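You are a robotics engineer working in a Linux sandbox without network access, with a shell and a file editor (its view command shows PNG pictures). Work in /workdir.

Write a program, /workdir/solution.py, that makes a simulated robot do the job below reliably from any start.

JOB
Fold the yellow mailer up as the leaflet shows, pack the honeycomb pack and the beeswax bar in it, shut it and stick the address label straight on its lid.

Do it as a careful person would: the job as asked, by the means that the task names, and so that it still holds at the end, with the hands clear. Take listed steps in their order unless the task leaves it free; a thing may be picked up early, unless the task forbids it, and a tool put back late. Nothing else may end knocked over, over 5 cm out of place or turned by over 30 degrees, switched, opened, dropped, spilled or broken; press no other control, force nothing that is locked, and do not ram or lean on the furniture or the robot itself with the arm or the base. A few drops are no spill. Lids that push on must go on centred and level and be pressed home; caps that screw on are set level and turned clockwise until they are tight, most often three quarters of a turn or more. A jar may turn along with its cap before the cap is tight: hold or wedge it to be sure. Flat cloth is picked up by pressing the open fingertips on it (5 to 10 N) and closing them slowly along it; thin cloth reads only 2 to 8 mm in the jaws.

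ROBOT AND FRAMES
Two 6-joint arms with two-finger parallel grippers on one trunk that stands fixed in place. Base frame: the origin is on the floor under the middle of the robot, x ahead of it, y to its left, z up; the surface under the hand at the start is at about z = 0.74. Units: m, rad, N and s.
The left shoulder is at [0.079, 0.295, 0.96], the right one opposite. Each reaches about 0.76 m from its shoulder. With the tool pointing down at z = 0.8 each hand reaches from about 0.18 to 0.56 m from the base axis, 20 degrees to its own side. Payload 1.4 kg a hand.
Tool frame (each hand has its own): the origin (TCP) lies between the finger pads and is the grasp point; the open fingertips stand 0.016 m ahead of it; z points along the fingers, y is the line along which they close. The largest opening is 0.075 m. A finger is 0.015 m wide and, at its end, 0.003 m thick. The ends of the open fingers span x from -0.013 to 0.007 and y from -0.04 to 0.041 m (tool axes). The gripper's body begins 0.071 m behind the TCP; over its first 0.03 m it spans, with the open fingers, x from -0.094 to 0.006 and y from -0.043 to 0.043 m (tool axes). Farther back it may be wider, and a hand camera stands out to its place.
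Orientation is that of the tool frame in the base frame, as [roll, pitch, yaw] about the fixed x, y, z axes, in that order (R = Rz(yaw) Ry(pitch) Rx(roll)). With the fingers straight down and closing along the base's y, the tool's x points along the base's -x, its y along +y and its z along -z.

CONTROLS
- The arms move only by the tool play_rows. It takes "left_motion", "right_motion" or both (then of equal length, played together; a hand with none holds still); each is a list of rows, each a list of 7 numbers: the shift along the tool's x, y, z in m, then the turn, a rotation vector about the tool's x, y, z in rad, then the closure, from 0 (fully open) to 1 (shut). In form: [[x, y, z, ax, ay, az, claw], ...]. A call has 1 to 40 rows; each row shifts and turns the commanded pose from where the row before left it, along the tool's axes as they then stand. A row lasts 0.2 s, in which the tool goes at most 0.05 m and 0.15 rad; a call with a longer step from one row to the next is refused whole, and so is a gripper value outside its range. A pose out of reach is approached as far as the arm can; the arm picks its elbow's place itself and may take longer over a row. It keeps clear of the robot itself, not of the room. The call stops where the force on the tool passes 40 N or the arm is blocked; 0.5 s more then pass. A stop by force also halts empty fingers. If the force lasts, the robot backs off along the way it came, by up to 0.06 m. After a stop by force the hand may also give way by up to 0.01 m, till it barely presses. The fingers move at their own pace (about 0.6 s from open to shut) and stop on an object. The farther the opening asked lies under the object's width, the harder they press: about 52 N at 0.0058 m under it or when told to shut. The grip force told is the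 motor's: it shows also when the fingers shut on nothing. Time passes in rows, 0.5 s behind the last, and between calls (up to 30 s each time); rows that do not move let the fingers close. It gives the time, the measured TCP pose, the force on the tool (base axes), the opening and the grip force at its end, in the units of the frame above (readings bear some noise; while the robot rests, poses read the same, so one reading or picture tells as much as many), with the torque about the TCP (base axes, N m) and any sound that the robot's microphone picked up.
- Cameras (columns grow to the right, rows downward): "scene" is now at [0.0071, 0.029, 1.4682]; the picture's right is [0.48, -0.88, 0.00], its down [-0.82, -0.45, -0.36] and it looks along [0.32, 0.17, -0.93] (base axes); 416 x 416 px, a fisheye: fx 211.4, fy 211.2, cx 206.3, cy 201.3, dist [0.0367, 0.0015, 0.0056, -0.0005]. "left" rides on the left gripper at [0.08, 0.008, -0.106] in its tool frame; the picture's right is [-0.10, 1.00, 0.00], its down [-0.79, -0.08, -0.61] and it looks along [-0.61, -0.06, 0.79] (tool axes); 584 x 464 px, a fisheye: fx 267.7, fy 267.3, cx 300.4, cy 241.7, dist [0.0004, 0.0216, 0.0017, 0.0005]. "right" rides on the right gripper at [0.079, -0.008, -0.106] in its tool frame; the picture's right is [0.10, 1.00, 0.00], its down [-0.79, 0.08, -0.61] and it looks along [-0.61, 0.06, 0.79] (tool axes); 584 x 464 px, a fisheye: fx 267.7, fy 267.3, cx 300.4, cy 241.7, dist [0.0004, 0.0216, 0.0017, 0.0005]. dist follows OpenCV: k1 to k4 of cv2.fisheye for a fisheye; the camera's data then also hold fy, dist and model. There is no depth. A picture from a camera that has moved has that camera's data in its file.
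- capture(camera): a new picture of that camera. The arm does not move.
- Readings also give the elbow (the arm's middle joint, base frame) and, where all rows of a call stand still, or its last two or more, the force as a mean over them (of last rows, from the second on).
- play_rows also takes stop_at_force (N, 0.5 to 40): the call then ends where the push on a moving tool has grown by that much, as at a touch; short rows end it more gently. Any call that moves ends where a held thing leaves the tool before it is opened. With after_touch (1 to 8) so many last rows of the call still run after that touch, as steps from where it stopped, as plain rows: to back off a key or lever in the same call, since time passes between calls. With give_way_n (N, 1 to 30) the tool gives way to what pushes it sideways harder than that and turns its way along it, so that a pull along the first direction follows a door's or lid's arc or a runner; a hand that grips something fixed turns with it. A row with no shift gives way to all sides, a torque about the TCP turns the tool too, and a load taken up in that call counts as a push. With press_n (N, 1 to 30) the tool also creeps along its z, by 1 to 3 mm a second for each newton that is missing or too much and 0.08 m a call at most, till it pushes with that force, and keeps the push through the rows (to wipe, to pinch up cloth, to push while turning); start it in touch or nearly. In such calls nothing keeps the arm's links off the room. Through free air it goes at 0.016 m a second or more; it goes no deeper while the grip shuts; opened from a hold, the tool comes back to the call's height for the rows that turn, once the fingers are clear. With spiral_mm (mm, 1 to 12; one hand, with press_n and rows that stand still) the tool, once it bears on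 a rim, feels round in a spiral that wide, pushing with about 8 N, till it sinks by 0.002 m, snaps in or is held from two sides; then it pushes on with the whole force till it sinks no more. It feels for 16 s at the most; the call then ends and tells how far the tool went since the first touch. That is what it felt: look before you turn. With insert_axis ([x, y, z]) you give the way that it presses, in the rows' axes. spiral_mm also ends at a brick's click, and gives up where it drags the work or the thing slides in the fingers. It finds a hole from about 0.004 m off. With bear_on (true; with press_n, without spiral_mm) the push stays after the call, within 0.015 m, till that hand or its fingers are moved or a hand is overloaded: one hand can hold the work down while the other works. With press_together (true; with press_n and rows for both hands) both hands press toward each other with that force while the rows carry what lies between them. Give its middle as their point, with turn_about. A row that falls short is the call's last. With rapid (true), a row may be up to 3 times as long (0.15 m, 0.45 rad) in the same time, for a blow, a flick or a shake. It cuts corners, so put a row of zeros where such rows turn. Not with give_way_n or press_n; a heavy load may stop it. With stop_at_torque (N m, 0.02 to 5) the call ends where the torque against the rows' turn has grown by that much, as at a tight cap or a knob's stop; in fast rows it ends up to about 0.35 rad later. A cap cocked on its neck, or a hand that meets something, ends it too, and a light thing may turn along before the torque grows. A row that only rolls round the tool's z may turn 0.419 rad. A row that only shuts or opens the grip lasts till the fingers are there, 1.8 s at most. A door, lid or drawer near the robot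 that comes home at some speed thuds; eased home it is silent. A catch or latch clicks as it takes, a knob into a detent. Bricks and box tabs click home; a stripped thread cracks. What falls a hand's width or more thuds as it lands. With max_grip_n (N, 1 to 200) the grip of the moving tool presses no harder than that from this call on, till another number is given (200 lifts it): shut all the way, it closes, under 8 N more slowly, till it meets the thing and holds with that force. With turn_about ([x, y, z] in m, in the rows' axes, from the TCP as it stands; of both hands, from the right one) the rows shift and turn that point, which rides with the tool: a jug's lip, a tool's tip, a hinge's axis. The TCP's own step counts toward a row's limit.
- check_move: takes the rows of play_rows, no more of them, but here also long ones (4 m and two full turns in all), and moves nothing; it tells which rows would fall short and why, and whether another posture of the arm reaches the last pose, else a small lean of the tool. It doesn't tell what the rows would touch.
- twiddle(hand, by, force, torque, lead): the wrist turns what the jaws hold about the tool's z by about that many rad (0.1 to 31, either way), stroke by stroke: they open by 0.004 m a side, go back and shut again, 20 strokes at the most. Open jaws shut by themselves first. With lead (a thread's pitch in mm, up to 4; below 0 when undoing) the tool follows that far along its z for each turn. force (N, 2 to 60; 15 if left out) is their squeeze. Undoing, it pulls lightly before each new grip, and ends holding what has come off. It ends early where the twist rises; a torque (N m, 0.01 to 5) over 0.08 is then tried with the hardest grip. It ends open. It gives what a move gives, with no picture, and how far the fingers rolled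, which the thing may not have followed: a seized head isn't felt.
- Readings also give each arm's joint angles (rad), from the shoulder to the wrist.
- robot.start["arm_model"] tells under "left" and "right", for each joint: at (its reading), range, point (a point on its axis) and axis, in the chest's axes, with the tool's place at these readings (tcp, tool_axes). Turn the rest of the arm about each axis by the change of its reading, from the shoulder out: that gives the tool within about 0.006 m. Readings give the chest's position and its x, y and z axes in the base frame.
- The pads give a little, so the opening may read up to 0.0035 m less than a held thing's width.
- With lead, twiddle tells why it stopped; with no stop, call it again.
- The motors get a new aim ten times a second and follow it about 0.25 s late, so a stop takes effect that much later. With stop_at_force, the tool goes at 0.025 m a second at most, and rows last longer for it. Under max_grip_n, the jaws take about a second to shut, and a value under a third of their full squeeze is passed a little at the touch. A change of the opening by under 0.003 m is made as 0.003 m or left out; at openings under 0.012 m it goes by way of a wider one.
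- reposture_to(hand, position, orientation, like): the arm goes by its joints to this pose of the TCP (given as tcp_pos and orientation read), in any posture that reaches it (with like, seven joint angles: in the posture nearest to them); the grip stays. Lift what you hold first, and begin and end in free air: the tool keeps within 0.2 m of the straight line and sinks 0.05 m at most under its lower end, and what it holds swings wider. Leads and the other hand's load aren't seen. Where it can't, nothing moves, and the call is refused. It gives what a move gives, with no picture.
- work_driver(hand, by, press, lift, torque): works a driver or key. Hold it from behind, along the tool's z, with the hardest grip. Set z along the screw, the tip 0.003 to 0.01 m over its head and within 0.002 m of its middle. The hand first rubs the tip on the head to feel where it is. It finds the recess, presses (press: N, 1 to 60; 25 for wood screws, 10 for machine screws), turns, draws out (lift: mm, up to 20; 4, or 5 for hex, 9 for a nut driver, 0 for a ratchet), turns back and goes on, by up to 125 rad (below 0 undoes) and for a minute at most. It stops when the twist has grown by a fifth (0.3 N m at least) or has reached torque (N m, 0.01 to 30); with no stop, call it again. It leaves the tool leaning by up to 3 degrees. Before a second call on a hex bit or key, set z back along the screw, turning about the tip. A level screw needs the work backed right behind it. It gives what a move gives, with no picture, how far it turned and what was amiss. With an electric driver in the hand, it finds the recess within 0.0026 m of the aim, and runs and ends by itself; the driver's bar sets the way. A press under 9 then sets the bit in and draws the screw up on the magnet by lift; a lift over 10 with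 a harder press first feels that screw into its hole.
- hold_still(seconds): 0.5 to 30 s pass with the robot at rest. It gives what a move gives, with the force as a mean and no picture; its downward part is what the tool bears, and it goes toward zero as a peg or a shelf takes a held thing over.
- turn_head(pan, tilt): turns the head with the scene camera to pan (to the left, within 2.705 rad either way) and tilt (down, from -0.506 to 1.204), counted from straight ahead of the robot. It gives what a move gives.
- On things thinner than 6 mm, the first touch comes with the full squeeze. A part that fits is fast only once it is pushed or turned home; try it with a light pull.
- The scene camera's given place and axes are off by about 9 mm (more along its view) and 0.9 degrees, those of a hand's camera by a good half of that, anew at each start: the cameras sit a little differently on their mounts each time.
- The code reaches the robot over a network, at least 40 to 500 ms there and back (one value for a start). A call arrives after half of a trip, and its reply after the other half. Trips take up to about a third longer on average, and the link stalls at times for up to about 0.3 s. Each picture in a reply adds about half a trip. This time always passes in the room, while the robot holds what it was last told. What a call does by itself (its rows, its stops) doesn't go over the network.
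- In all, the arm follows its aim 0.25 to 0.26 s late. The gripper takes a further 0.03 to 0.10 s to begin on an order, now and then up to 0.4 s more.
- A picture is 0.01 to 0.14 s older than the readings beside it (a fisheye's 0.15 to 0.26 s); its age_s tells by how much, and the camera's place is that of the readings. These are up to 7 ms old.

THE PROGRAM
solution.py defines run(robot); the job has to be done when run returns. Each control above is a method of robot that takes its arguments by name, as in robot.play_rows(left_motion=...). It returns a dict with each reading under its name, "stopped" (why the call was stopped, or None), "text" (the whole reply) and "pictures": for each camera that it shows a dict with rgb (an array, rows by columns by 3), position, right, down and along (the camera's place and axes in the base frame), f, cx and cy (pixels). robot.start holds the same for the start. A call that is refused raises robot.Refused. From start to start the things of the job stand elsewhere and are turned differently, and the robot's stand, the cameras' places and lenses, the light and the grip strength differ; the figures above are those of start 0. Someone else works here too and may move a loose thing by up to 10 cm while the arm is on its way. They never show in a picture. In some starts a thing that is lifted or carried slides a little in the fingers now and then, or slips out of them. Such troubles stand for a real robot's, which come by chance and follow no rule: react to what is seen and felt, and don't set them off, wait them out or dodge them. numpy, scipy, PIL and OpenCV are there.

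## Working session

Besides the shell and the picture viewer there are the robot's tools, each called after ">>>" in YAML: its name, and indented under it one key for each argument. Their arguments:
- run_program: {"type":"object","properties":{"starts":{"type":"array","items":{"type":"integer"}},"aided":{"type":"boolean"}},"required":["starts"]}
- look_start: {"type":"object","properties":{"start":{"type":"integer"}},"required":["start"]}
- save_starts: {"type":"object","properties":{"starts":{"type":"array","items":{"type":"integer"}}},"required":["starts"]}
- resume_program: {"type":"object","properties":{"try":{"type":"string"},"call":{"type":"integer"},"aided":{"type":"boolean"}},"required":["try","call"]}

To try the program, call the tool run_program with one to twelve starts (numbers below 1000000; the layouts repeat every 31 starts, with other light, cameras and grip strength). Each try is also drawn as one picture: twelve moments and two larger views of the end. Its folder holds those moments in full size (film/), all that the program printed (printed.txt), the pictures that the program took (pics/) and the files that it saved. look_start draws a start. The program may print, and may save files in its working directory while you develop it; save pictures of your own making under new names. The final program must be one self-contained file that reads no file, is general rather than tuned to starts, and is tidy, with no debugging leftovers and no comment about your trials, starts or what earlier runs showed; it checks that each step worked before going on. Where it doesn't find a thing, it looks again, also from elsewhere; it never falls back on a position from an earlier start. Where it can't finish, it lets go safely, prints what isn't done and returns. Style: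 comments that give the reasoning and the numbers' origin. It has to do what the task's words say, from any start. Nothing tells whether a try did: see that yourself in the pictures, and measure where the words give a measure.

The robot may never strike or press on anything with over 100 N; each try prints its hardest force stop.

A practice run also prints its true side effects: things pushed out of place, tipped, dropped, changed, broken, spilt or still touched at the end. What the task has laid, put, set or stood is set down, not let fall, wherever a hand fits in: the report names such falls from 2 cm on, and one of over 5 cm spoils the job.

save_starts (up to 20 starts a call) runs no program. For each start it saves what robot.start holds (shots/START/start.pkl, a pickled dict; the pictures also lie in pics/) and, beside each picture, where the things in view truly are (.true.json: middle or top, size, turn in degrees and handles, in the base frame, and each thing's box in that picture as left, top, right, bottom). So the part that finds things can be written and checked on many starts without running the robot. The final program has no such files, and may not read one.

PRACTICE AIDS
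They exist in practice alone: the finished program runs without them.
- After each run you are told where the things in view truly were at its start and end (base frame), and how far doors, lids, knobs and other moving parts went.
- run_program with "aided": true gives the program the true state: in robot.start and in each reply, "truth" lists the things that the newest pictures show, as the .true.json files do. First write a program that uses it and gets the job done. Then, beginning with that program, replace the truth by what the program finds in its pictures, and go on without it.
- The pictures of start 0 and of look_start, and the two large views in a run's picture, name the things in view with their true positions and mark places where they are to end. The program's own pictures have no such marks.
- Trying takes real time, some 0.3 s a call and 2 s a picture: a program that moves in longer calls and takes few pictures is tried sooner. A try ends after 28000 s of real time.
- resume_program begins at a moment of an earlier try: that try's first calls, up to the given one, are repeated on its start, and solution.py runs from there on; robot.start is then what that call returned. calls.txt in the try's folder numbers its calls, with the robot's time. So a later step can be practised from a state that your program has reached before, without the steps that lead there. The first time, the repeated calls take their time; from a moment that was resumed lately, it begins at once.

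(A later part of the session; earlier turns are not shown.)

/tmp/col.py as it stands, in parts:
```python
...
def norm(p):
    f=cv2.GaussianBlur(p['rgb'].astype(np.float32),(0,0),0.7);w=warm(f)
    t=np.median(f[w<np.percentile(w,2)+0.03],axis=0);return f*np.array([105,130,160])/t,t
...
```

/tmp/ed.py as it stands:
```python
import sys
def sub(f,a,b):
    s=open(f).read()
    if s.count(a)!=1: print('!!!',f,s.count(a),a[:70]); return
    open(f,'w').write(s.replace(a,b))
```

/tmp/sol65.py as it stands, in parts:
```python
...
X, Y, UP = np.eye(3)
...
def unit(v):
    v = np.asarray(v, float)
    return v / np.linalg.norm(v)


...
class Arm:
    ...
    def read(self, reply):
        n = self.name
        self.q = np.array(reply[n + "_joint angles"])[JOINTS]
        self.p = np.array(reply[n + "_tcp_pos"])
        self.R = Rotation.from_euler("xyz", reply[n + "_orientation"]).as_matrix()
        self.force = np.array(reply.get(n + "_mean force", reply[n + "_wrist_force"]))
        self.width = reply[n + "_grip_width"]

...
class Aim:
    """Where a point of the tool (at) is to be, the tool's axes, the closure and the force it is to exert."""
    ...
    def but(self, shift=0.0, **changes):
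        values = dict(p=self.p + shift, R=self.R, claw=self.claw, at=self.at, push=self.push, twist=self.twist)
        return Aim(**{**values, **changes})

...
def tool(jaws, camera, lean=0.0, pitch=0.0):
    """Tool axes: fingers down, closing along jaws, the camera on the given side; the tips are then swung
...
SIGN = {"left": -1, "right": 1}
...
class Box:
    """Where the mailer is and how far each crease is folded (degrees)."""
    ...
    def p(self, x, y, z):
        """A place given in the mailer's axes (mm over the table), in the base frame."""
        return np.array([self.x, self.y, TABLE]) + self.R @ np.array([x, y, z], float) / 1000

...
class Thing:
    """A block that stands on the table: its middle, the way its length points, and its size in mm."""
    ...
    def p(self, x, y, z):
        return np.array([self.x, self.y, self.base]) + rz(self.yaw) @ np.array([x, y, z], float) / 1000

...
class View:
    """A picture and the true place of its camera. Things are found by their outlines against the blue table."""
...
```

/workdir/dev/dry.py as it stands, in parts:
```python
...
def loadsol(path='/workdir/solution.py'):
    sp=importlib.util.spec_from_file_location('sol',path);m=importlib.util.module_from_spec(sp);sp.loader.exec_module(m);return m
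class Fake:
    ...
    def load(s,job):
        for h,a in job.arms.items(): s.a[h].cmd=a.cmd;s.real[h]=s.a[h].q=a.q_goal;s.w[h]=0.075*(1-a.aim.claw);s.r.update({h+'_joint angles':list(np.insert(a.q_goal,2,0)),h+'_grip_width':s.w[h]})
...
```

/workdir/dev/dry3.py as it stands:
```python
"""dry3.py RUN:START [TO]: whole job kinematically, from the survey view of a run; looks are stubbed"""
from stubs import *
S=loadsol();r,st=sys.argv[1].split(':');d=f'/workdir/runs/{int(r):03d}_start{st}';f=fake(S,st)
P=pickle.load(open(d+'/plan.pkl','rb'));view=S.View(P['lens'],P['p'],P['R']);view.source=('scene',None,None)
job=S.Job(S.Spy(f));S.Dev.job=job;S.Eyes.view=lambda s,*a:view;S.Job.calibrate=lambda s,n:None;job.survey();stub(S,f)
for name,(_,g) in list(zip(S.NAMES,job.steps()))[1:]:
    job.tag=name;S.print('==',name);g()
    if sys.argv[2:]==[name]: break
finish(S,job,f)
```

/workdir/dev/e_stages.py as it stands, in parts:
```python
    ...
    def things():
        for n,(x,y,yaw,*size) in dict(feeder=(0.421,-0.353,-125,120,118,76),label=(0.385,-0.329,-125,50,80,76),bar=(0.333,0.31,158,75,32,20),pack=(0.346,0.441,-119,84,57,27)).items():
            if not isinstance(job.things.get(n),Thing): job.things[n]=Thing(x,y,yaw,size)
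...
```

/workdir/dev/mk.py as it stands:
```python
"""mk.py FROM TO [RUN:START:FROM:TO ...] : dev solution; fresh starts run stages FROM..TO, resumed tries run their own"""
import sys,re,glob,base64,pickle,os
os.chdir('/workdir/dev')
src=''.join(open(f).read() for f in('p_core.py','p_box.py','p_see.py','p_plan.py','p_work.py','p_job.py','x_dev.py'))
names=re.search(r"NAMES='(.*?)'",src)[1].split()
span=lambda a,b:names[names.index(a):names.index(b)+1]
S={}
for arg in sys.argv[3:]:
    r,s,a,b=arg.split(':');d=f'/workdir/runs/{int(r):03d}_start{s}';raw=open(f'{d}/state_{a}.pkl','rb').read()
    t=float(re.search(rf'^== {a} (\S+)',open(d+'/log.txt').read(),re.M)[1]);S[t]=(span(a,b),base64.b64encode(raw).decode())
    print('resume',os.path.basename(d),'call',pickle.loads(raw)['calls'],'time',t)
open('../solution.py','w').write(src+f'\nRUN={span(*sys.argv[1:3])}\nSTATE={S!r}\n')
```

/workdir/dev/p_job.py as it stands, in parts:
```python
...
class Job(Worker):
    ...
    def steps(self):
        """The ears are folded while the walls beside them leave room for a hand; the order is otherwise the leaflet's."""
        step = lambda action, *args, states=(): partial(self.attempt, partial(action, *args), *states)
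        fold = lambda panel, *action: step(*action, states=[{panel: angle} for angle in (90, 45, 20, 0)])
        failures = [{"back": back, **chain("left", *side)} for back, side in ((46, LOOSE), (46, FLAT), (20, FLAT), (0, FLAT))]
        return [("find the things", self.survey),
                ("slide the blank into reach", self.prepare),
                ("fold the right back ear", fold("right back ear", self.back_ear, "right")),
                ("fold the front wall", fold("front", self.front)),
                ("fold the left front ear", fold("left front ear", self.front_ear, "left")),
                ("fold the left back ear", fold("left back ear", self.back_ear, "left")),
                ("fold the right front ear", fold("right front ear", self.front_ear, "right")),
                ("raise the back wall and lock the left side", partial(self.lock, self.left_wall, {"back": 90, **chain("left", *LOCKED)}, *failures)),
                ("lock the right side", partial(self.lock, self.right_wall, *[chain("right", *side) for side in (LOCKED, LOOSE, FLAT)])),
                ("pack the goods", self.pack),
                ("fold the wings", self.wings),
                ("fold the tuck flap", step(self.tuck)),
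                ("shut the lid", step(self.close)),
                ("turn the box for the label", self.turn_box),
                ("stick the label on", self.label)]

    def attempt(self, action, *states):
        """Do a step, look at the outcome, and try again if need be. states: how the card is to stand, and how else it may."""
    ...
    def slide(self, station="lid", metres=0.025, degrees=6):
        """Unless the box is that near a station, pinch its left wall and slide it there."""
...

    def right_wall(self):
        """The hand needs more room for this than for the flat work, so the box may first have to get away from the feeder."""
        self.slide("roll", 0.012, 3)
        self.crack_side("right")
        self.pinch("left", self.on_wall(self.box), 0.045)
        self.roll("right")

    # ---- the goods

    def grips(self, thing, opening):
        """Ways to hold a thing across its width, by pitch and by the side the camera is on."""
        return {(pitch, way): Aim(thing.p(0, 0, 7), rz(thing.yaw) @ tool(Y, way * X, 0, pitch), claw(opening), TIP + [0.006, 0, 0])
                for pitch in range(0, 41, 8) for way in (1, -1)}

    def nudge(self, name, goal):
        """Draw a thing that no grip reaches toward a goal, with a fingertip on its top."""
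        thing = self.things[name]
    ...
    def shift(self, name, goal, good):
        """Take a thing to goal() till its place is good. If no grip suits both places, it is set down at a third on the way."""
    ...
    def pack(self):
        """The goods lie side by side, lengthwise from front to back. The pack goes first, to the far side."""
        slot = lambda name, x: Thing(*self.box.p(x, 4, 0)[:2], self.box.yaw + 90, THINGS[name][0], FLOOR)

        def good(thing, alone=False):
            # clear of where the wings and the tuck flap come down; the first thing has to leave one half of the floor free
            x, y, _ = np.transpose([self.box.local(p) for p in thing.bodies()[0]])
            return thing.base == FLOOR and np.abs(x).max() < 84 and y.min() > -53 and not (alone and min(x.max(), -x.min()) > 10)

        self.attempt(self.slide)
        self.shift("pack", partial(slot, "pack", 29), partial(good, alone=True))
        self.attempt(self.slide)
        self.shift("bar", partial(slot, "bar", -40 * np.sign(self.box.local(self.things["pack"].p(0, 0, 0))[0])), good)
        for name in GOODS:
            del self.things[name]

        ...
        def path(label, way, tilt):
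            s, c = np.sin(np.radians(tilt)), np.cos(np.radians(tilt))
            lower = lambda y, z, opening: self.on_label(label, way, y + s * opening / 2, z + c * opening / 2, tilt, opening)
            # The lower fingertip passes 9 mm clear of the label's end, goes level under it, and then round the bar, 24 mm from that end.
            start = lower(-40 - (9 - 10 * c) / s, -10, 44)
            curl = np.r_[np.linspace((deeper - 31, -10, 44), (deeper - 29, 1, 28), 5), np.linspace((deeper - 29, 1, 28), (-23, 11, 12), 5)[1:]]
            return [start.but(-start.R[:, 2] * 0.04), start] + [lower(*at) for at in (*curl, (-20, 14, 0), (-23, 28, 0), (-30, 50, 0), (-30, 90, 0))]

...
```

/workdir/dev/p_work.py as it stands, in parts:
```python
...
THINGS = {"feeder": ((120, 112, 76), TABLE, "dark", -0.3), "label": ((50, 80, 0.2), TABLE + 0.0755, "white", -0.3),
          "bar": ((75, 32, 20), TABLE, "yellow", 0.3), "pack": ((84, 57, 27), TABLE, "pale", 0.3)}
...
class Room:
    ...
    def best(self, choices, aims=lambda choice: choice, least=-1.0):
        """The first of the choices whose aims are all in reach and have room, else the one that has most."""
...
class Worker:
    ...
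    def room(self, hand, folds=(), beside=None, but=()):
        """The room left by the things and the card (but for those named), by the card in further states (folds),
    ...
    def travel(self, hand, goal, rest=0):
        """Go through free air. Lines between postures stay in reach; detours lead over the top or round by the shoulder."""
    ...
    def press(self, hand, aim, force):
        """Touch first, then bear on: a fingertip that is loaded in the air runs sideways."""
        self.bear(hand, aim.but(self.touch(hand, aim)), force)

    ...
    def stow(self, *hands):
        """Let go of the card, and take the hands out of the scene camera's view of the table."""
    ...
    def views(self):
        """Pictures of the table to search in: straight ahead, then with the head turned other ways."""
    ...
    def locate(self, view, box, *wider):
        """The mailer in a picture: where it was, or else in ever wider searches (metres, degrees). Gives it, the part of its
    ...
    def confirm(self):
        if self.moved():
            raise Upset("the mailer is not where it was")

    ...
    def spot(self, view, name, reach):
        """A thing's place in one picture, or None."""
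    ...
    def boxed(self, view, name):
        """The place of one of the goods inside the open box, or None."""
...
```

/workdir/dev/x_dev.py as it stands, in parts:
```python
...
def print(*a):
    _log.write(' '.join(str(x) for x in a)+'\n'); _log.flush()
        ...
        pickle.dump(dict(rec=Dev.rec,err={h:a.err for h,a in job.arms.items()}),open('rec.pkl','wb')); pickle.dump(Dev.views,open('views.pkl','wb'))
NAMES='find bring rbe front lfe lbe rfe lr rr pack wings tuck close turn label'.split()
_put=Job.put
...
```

```bash
cd /workdir/dev; ls ../runs/066_start11/pics | grep left | grep png | tail -12 | tr '\n' ' '; cat > t_lies.py <<'E'
from stubs import *
import glob,os,cv2,re,json
from PIL import Image
S=loadsol();np.set_printoptions(precision=1,suppress=True)
for d in sorted(glob.glob('/workdir/runs/06[56]_start*')):
    V=[v for v in pickle.load(open(d+'/views.pkl','rb')) if v['tag']=='pack'];o=[]
    if not V: continue
    class J(S.Worker):
        def __init__(s): pass
        def spotted(s,*a): pass
        def likelies(s,name,a,b): o.append(f'{name[0]}{a[1]*100:.0f}/{b[1]*100:.0f}')
    P=pickle.load(open(d+'/plan.pkl','rb'))
    for v,what in ((V[0],'empty'),(V[-1],'both')):
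        j=J();j.box=S.Box(*v['belief']);view=S.View(v['lens'],v['p'],v['R']);view.source=('scene',);j.things={};o.append('|'+what)
        j.box=j.locate(view,j.box)[0]
        if what=='empty':
            j.boxed(view,'pack');j.boxed(view,'bar');o.append('|table')
            j.things['bar']=j.spot(view,'bar',0.4);j.spot(view,'pack',0.4)
        if what=='both': j.things['pack']=j.boxed(view,'pack');j.boxed(view,'bar')
    # hand views
    L=open(d+'/log.txt').read();sp=re.findall(r'spot left (\w+) \((-?\d+),(-?\d+),(-?\d+)\)',L);o.append('|hand')
    pics=[p for p in sorted(glob.glob(d+'/pics/*_left.png'))]
    def raw(p):
        m=json.load(open(p[:-4]+'.json'));m['rgb']=np.array(Image.open(p).convert('RGB'));return m
    ms=[raw(p) for p in pics[1:]]
    for name,x,y,yaw in sp:
        t=S.Thing(int(x)/1000,int(y)/1000,float(yaw),S.THINGS[name][0])
        def off(m):
            e=t.p(0,0,0)-m['position'];return np.linalg.norm(e)+(1-S.unit(e)@m['along'])
        m=min(ms,key=off);ms.remove(m) if 0 else None
        view=S.View(m,np.array(m['position']),S.Rotation.from_matrix(np.c_[m['right'],m['down'],m['along']]).as_matrix());view.source=('left',)
        j=J();j.box=S.Box(0,2,0);j.things={name:t};j.spot(view,name,0.04)
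    print(d[14:],*o)
E
python3 t_lies.py 2>&1 | cut -c1-200
```

```text
093_left.png 095_left.png 097_left.png 100_left.png 102_left.png 389_left.png 403_left.png 414_left.png 418_left.png 422_left.png 547_left.png 569_left.png 065_start101 |empty p21/21 b18/17 |table b58/59 p82/71 |both p56/48 b61/52 |hand p53/28 p52/28 b89/63 p77/25 b76/62
065_start15 |empty p23/20 b20/19 |table b60/59 p79/56 |both p61/49 b63/47 |hand p92/48 b86/61 p91/48 b78/68
065_start23 |empty p21/21 b20/20 |table b63/60 p81/49 |both p59/44 b55/59 |hand p86/15 b87/64
065_start32 |empty p25/21 b20/18 |table b55/52 p84/64 |both p62/46 b58/53 |hand p22/20 b85/64 b85/64
065_start33 |empty p22/19 b20/18 |table b60/60 p81/73 |both p59/48 b60/56 |hand b82/60 p92/33 b89/67
065_start35 |empty p21/18 b16/17 |table b55/53 p74/57 |both p61/46 b59/50 |hand p67/55 p77/41 b83/70
065_start40 |empty p20/20 b17/17 |table b56/56 p88/54 |both p56/45 b56/53 |hand p92/47 p91/47 b78/60
065_start42 |empty p23/20 b23/22 |table b65/61 p70/67 |both p55/44 b54/52 |hand b86/62 p60/30 b79/68
065_start47 |empty p22/19 b18/17 |table b60/60 p85/76 |both p59/45 b57/56 |hand p93/32 b85/63
065_start53 |empty p20/18 b17/18 |table b62/61 p83/54 |both p56/46 b60/54 |hand p92/47 p23/23 b82/68
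065_start58 |empty p19/19 b20/20 |table b60/50 p82/60 |both p58/48 b62/50 |hand p65/34 b81/69
065_start61 |empty p19/17 b16/15 |table b61/60 p85/55 |both p59/49 b62/52 |hand p91/47 b70/53 p77/41 b72/64
066_start1 |empty p21/19 b18/18 |table b57/54 p85/60 |both p57/44 b56/55 |hand p91/27 b86/62 b85/61
066_start11 |empty p24/23 b23/21 |table b63/60 p71/67 |both p56/38 b36/48 |hand b85/66 p83/37 b86/69 b63/77 b62/78 b62/75
066_start2 |empty p20/19 b19/17 |table b64/59 p83/72 |both p59/46 b58/51 |hand b82/59 p92/26 b84/64
066_start22 |empty p24/20 b20/17 |table b56/56 p86/54 |both p60/48 b61/54 |hand p92/46 p85/25 b84/63
066_start23 |empty p22/19 b19/19 |table b63/61 p80/49 |both p60/45 b58/54 |hand p86/15 b85/60
066_start42 |empty p26/20 b23/24 |table b64/61 p60/39 |both p56/45 b58/53 |hand b86/61 p60/28 b79/67
066_start500 |empty p24/22 b21/21 |table b60/59 p72/57 |both p56/49 b62/53 |hand p79/53 p76/34 b77/68
066_start53 |empty p20/17 b15/15 |table b60/59 p85/55 |both p58/46 b57/53 |hand p90/46 p73/26 b80/69
066_start777 |empty p19/20 b19/17 |table b61/58 p79/71 |both p61/49 b63/53 |hand b87/61 p76/35 b78/73
066_start9 |empty p20/16 b16/15 |table b59/58 p87/54 |both p62/44 b55/51 |hand p80/32 b78/61
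```

```bash
cd /workdir/runs; python3 - <<'E'
import glob,re
N=lambda s:[float(x) for x in re.findall(r'-?\d+\.?\d*',s)]
o=[]
for d in sorted(glob.glob('06[3-6]_start*')):
    L=open(d+'/log.txt').read()
    for m in re.finditer(r'home l:\[(.*?)\] lag\[(.*?)\] F\[(.*?)\](.*)',L):
        lid=re.findall(r'lid=(\d+)',L[:m.end()])[-1]
        o.append((N(m[3])[2],N(m[1])[2],lid,d))
for r in sorted(o): print(*r,end='; ')
E
```

```text
3.6 57.8 88 064_start15; 3.8 55.6 91 066_start2; 3.8 55.8 91 063_start20; 3.8 59.4 86 064_start312; 3.9 56.1 91 065_start61; 3.9 57.0 89 065_start33; 3.9 57.0 90 064_start213; 3.9 58.9 88 066_start53; 3.9 60.0 86 064_start21; 4.0 55.6 91 065_start58; 4.0 55.9 91 063_start6; 4.1 55.0 91 063_start4; 4.1 56.9 91 063_start18; 4.1 59.5 86 065_start53; 4.3 55.2 90 063_start17; 4.3 56.2 90 065_start15; 4.3 58.3 88 065_start47; 4.4 54.9 91 065_start23; 4.4 55.0 91 063_start26; 4.4 56.4 90 066_start1; 4.5 55.1 91 064_start419; 4.5 57.0 90 064_start44; 4.5 58.0 88 066_start22; 4.6 55.2 91 066_start23; 4.6 57.4 89 066_start9; 4.8 55.1 91 065_start35; 4.8 57.5 87 064_start17; 4.9 57.6 89 066_start777; 5.0 55.0 91 065_start101; 5.0 55.5 91 063_start28; 5.0 56.6 90 065_start40; 5.0 57.1 88 063_start29; 5.2 58.6 87 065_start32; 5.3 55.5 91 066_start500; 5.4 55.6 91 066_start42; 5.7 55.6 91 064_start146; 8.1 55.7 91 063_start24; 15.8 64.5 66 065_start42; 20.6 66.5 75 066_start11; 
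```

```bash
cd /workdir/runs; python3 - <<'E'
import glob,pickle
for d in sorted(glob.glob('06[4-6]_start*')):
    L=open(d+'/log.txt').read()
    if '== label' not in L: continue
    R=pickle.load(open(d+'/rec.pkl','rb'))['rec'];a=R[-1]['box'][3];b=[r for r in R if r['tag']=='close'][-1]['box'][3]
    print(d,round(b['lid']),'->',*[f"{a[k]:.0f}" for k in('lid','tuck','left wing','right wing','left top','left inner','right top','right inner','front','back')],end=' | ')
E
```

```text
064_start146 91 -> 91 89 95 96 83 96 84 96 89 91 | 064_start15 88 -> 91 91 97 89 83 96 87 92 89 91 | 064_start17 87 -> 91 92 97 92 85 94 84 95 89 91 | 064_start21 86 -> 91 88 96 96 83 97 88 91 89 91 | 064_start213 90 -> 91 88 97 97 83 96 93 86 89 91 | 064_start312 86 -> 91 88 96 95 83 96 83 96 89 91 | 064_start419 91 -> 91 88 96 97 82 97 92 88 89 91 | 064_start44 90 -> 91 90 97 94 82 97 82 98 89 91 | 065_start101 91 -> 91 89 96 96 82 97 93 86 89 91 | 065_start15 91 -> 91 89 99 93 82 97 81 98 89 91 | 065_start23 91 -> 91 88 94 96 80 99 91 89 89 91 | 065_start32 88 -> 91 92 96 89 83 97 93 86 89 91 | 065_start33 89 -> 91 88 97 95 84 95 93 86 89 91 | 065_start35 91 -> 91 89 96 92 82 97 89 91 89 91 | 065_start40 91 -> 91 89 96 96 82 97 81 98 89 91 | 065_start47 88 -> 91 88 96 94 85 94 81 98 89 91 | 065_start53 87 -> 91 93 95 96 79 100 84 96 89 91 | 065_start58 91 -> 91 88 97 96 84 95 90 90 89 91 | 065_start61 91 -> 91 88 97 96 83 96 93 86 89 91 | 066_start1 90 -> 91 89 96 95 86 94 82 97 89 91 | 066_start11 76 -> 75 101 96 97 84 95 93 86 89 91 | 066_start2 91 -> 91 89 96 95 84 95 83 96 89 91 | 066_start22 88 -> 91 92 94 97 84 96 93 86 89 91 | 066_start23 91 -> 91 88 96 97 83 96 93 86 89 91 | 066_start42 91 -> 91 89 97 93 85 94 82 97 89 91 | 066_start500 91 -> 91 89 96 96 84 96 93 86 89 91 | 066_start53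 88 -> 91 92 96 96 83 96 84 96 89 91 | 066_start777 89 -> 91 88 96 95 86 94 84 96 89 91 | 066_start9 89 -> 91 90 97 96 83 96 93 86 89 91 | 
```

```bash
cd /workdir/dev; cat > /tmp/e5.py <<'E'
import sys; sys.path.insert(0,'/tmp')
from ed import sub
J='p_job.py';W='p_work.py'
sub(J,'''                ("pack the goods", self.pack),
''','''                ("press the sides home", step(self.seat)),
                ("pack the goods", self.pack),
''')
sub(J,'''    # ---- the goods
''','''    def seat(self):
        """The tabs click 1 mm before they are all the way in. The flat ends of upright fingers, set across a rim, press it level."""
        self.slide()
        for hand, s in SIGN.items():
            turns = [self.box.R @ tool(Y, s * X, 0, pitch) for pitch in (0, 5, 10)]
            aim = self.room(hand).best((Aim(self.box.p(s * 92, -8, 61), R, 1) for R in turns), lambda aim: [aim.but(UP * 0.015)])
            self.travel(hand, aim.but(UP * 0.015))
            self.confirm()
            self.press(hand, aim, 15)
            self.stow(hand)

    # ---- the goods
''')
sub(J,'''        self.attempt(self.slide)
        self.shift("pack", partial(slot, "pack", 29), partial(good, alone=True))''','''        self.shift("pack", partial(slot, "pack", 29), partial(good, alone=True))''')
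sub('x_dev.py','rr pack wings','rr seat pack wings')
E
python3 /tmp/e5.py; python3 mk.py find label; time python3 dry3.py 61:22 2>&1 | tail -3 | cut -c1-900
```

```text
time 962 calls 362
hands/trunk :100/100 bring:100/48 rbe:49/100 front:48/34 lfe:43/100 lbe:43/100 rfe:37/100 lr:25/73 rr:26/47 seat:100/47 pack:100/60 wings:80/100 tuck:100/89 close:34/100 turn:100/45 label:28/45
stations [((0.39), (0.065)), ((0.39), (0.185)), ((0.39), np.; == bring; == rbe; == front; == lfe; == lbe; == rfe; tight left 0.6; == lr; == rr; == seat; == pack; tight left 0.3; grip (0, -1); grip (40, -1); grip (40, 1); == wings; == tuck; == close; == turn; == label; 
real	1m7.521s
user	1m7.345s
sys	0m0.196s
```

```bash
cd /workdir; ls; ls dev; wc -l dev/p_*.py solution.py; cat dev/mk.py
```

```text
__pycache__
blank.png
dev
m_scene.png
pics
runs
shots
solution.py
start0
tab.py
v.png
v2.png
alldry.sh
base0.py
cal0.py
cal1.py
dry.py
dry2.py
dry3.py
dry4.py
e.py
e_label_exp.py
e_main.py
e_stages.py
e_survey.py
fit0.py
kfit.py
kfit2.py
last.sh
lg.sh
lib.py
mk.py
mk.sh
old
p_box.py
p_core.py
p_job.py
p_plan.py
p_run.py
p_see.py
p_work.py
sm.sh
stubs.py
t_body.py
t_cal.py
t_crack.py
t_crack2.py
t_edge.py
t_front.py
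t_gap.py
t_gap2.py
t_held.py
t_held2.py
t_hold.py
t_in.py
t_in2.py
t_in3.py
t_in4.py
t_label.py
t_label2.py
t_lay.py
t_lies.py
t_peel.py
t_plan.py
t_reach.py
t_roll.py
t_roll2.py
t_station.py
t_white.py
t_wing.py
util.py
v.png
view.py
x_dev.py
   112 dev/p_box.py
   337 dev/p_core.py
   948 dev/p_job.py
    96 dev/p_plan.py
    13 dev/p_run.py
   242 dev/p_see.py
   339 dev/p_work.py
  2223 solution.py
  4310 total
"""mk.py FROM TO [RUN:START:FROM:TO ...] : dev solution; fresh starts run stages FROM..TO, resumed tries run their own"""
import sys,re,glob,base64,pickle,os
os.chdir('/workdir/dev')
src=''.join(open(f).read() for f in('p_core.py','p_box.py','p_see.py','p_plan.py','p_work.py','p_job.py','x_dev.py'))
names=re.search(r"NAMES='(.*?)'",src)[1].split()
span=lambda a,b:names[names.index(a):names.index(b)+1]
S={}
for arg in sys.argv[3:]:
    r,s,a,b=arg.split(':');d=f'/workdir/runs/{int(r):03d}_start{s}';raw=open(f'{d}/state_{a}.pkl','rb').read()
    t=float(re.search(rf'^== {a} (\S+)',open(d+'/log.txt').read(),re.M)[1]);S[t]=(span(a,b),base64.b64encode(raw).decode())
    print('resume',os.path.basename(d),'call',pickle.loads(raw)['calls'],'time',t)
open('../solution.py','w').write(src+f'\nRUN={span(*sys.argv[1:3])}\nSTATE={S!r}\n')
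```

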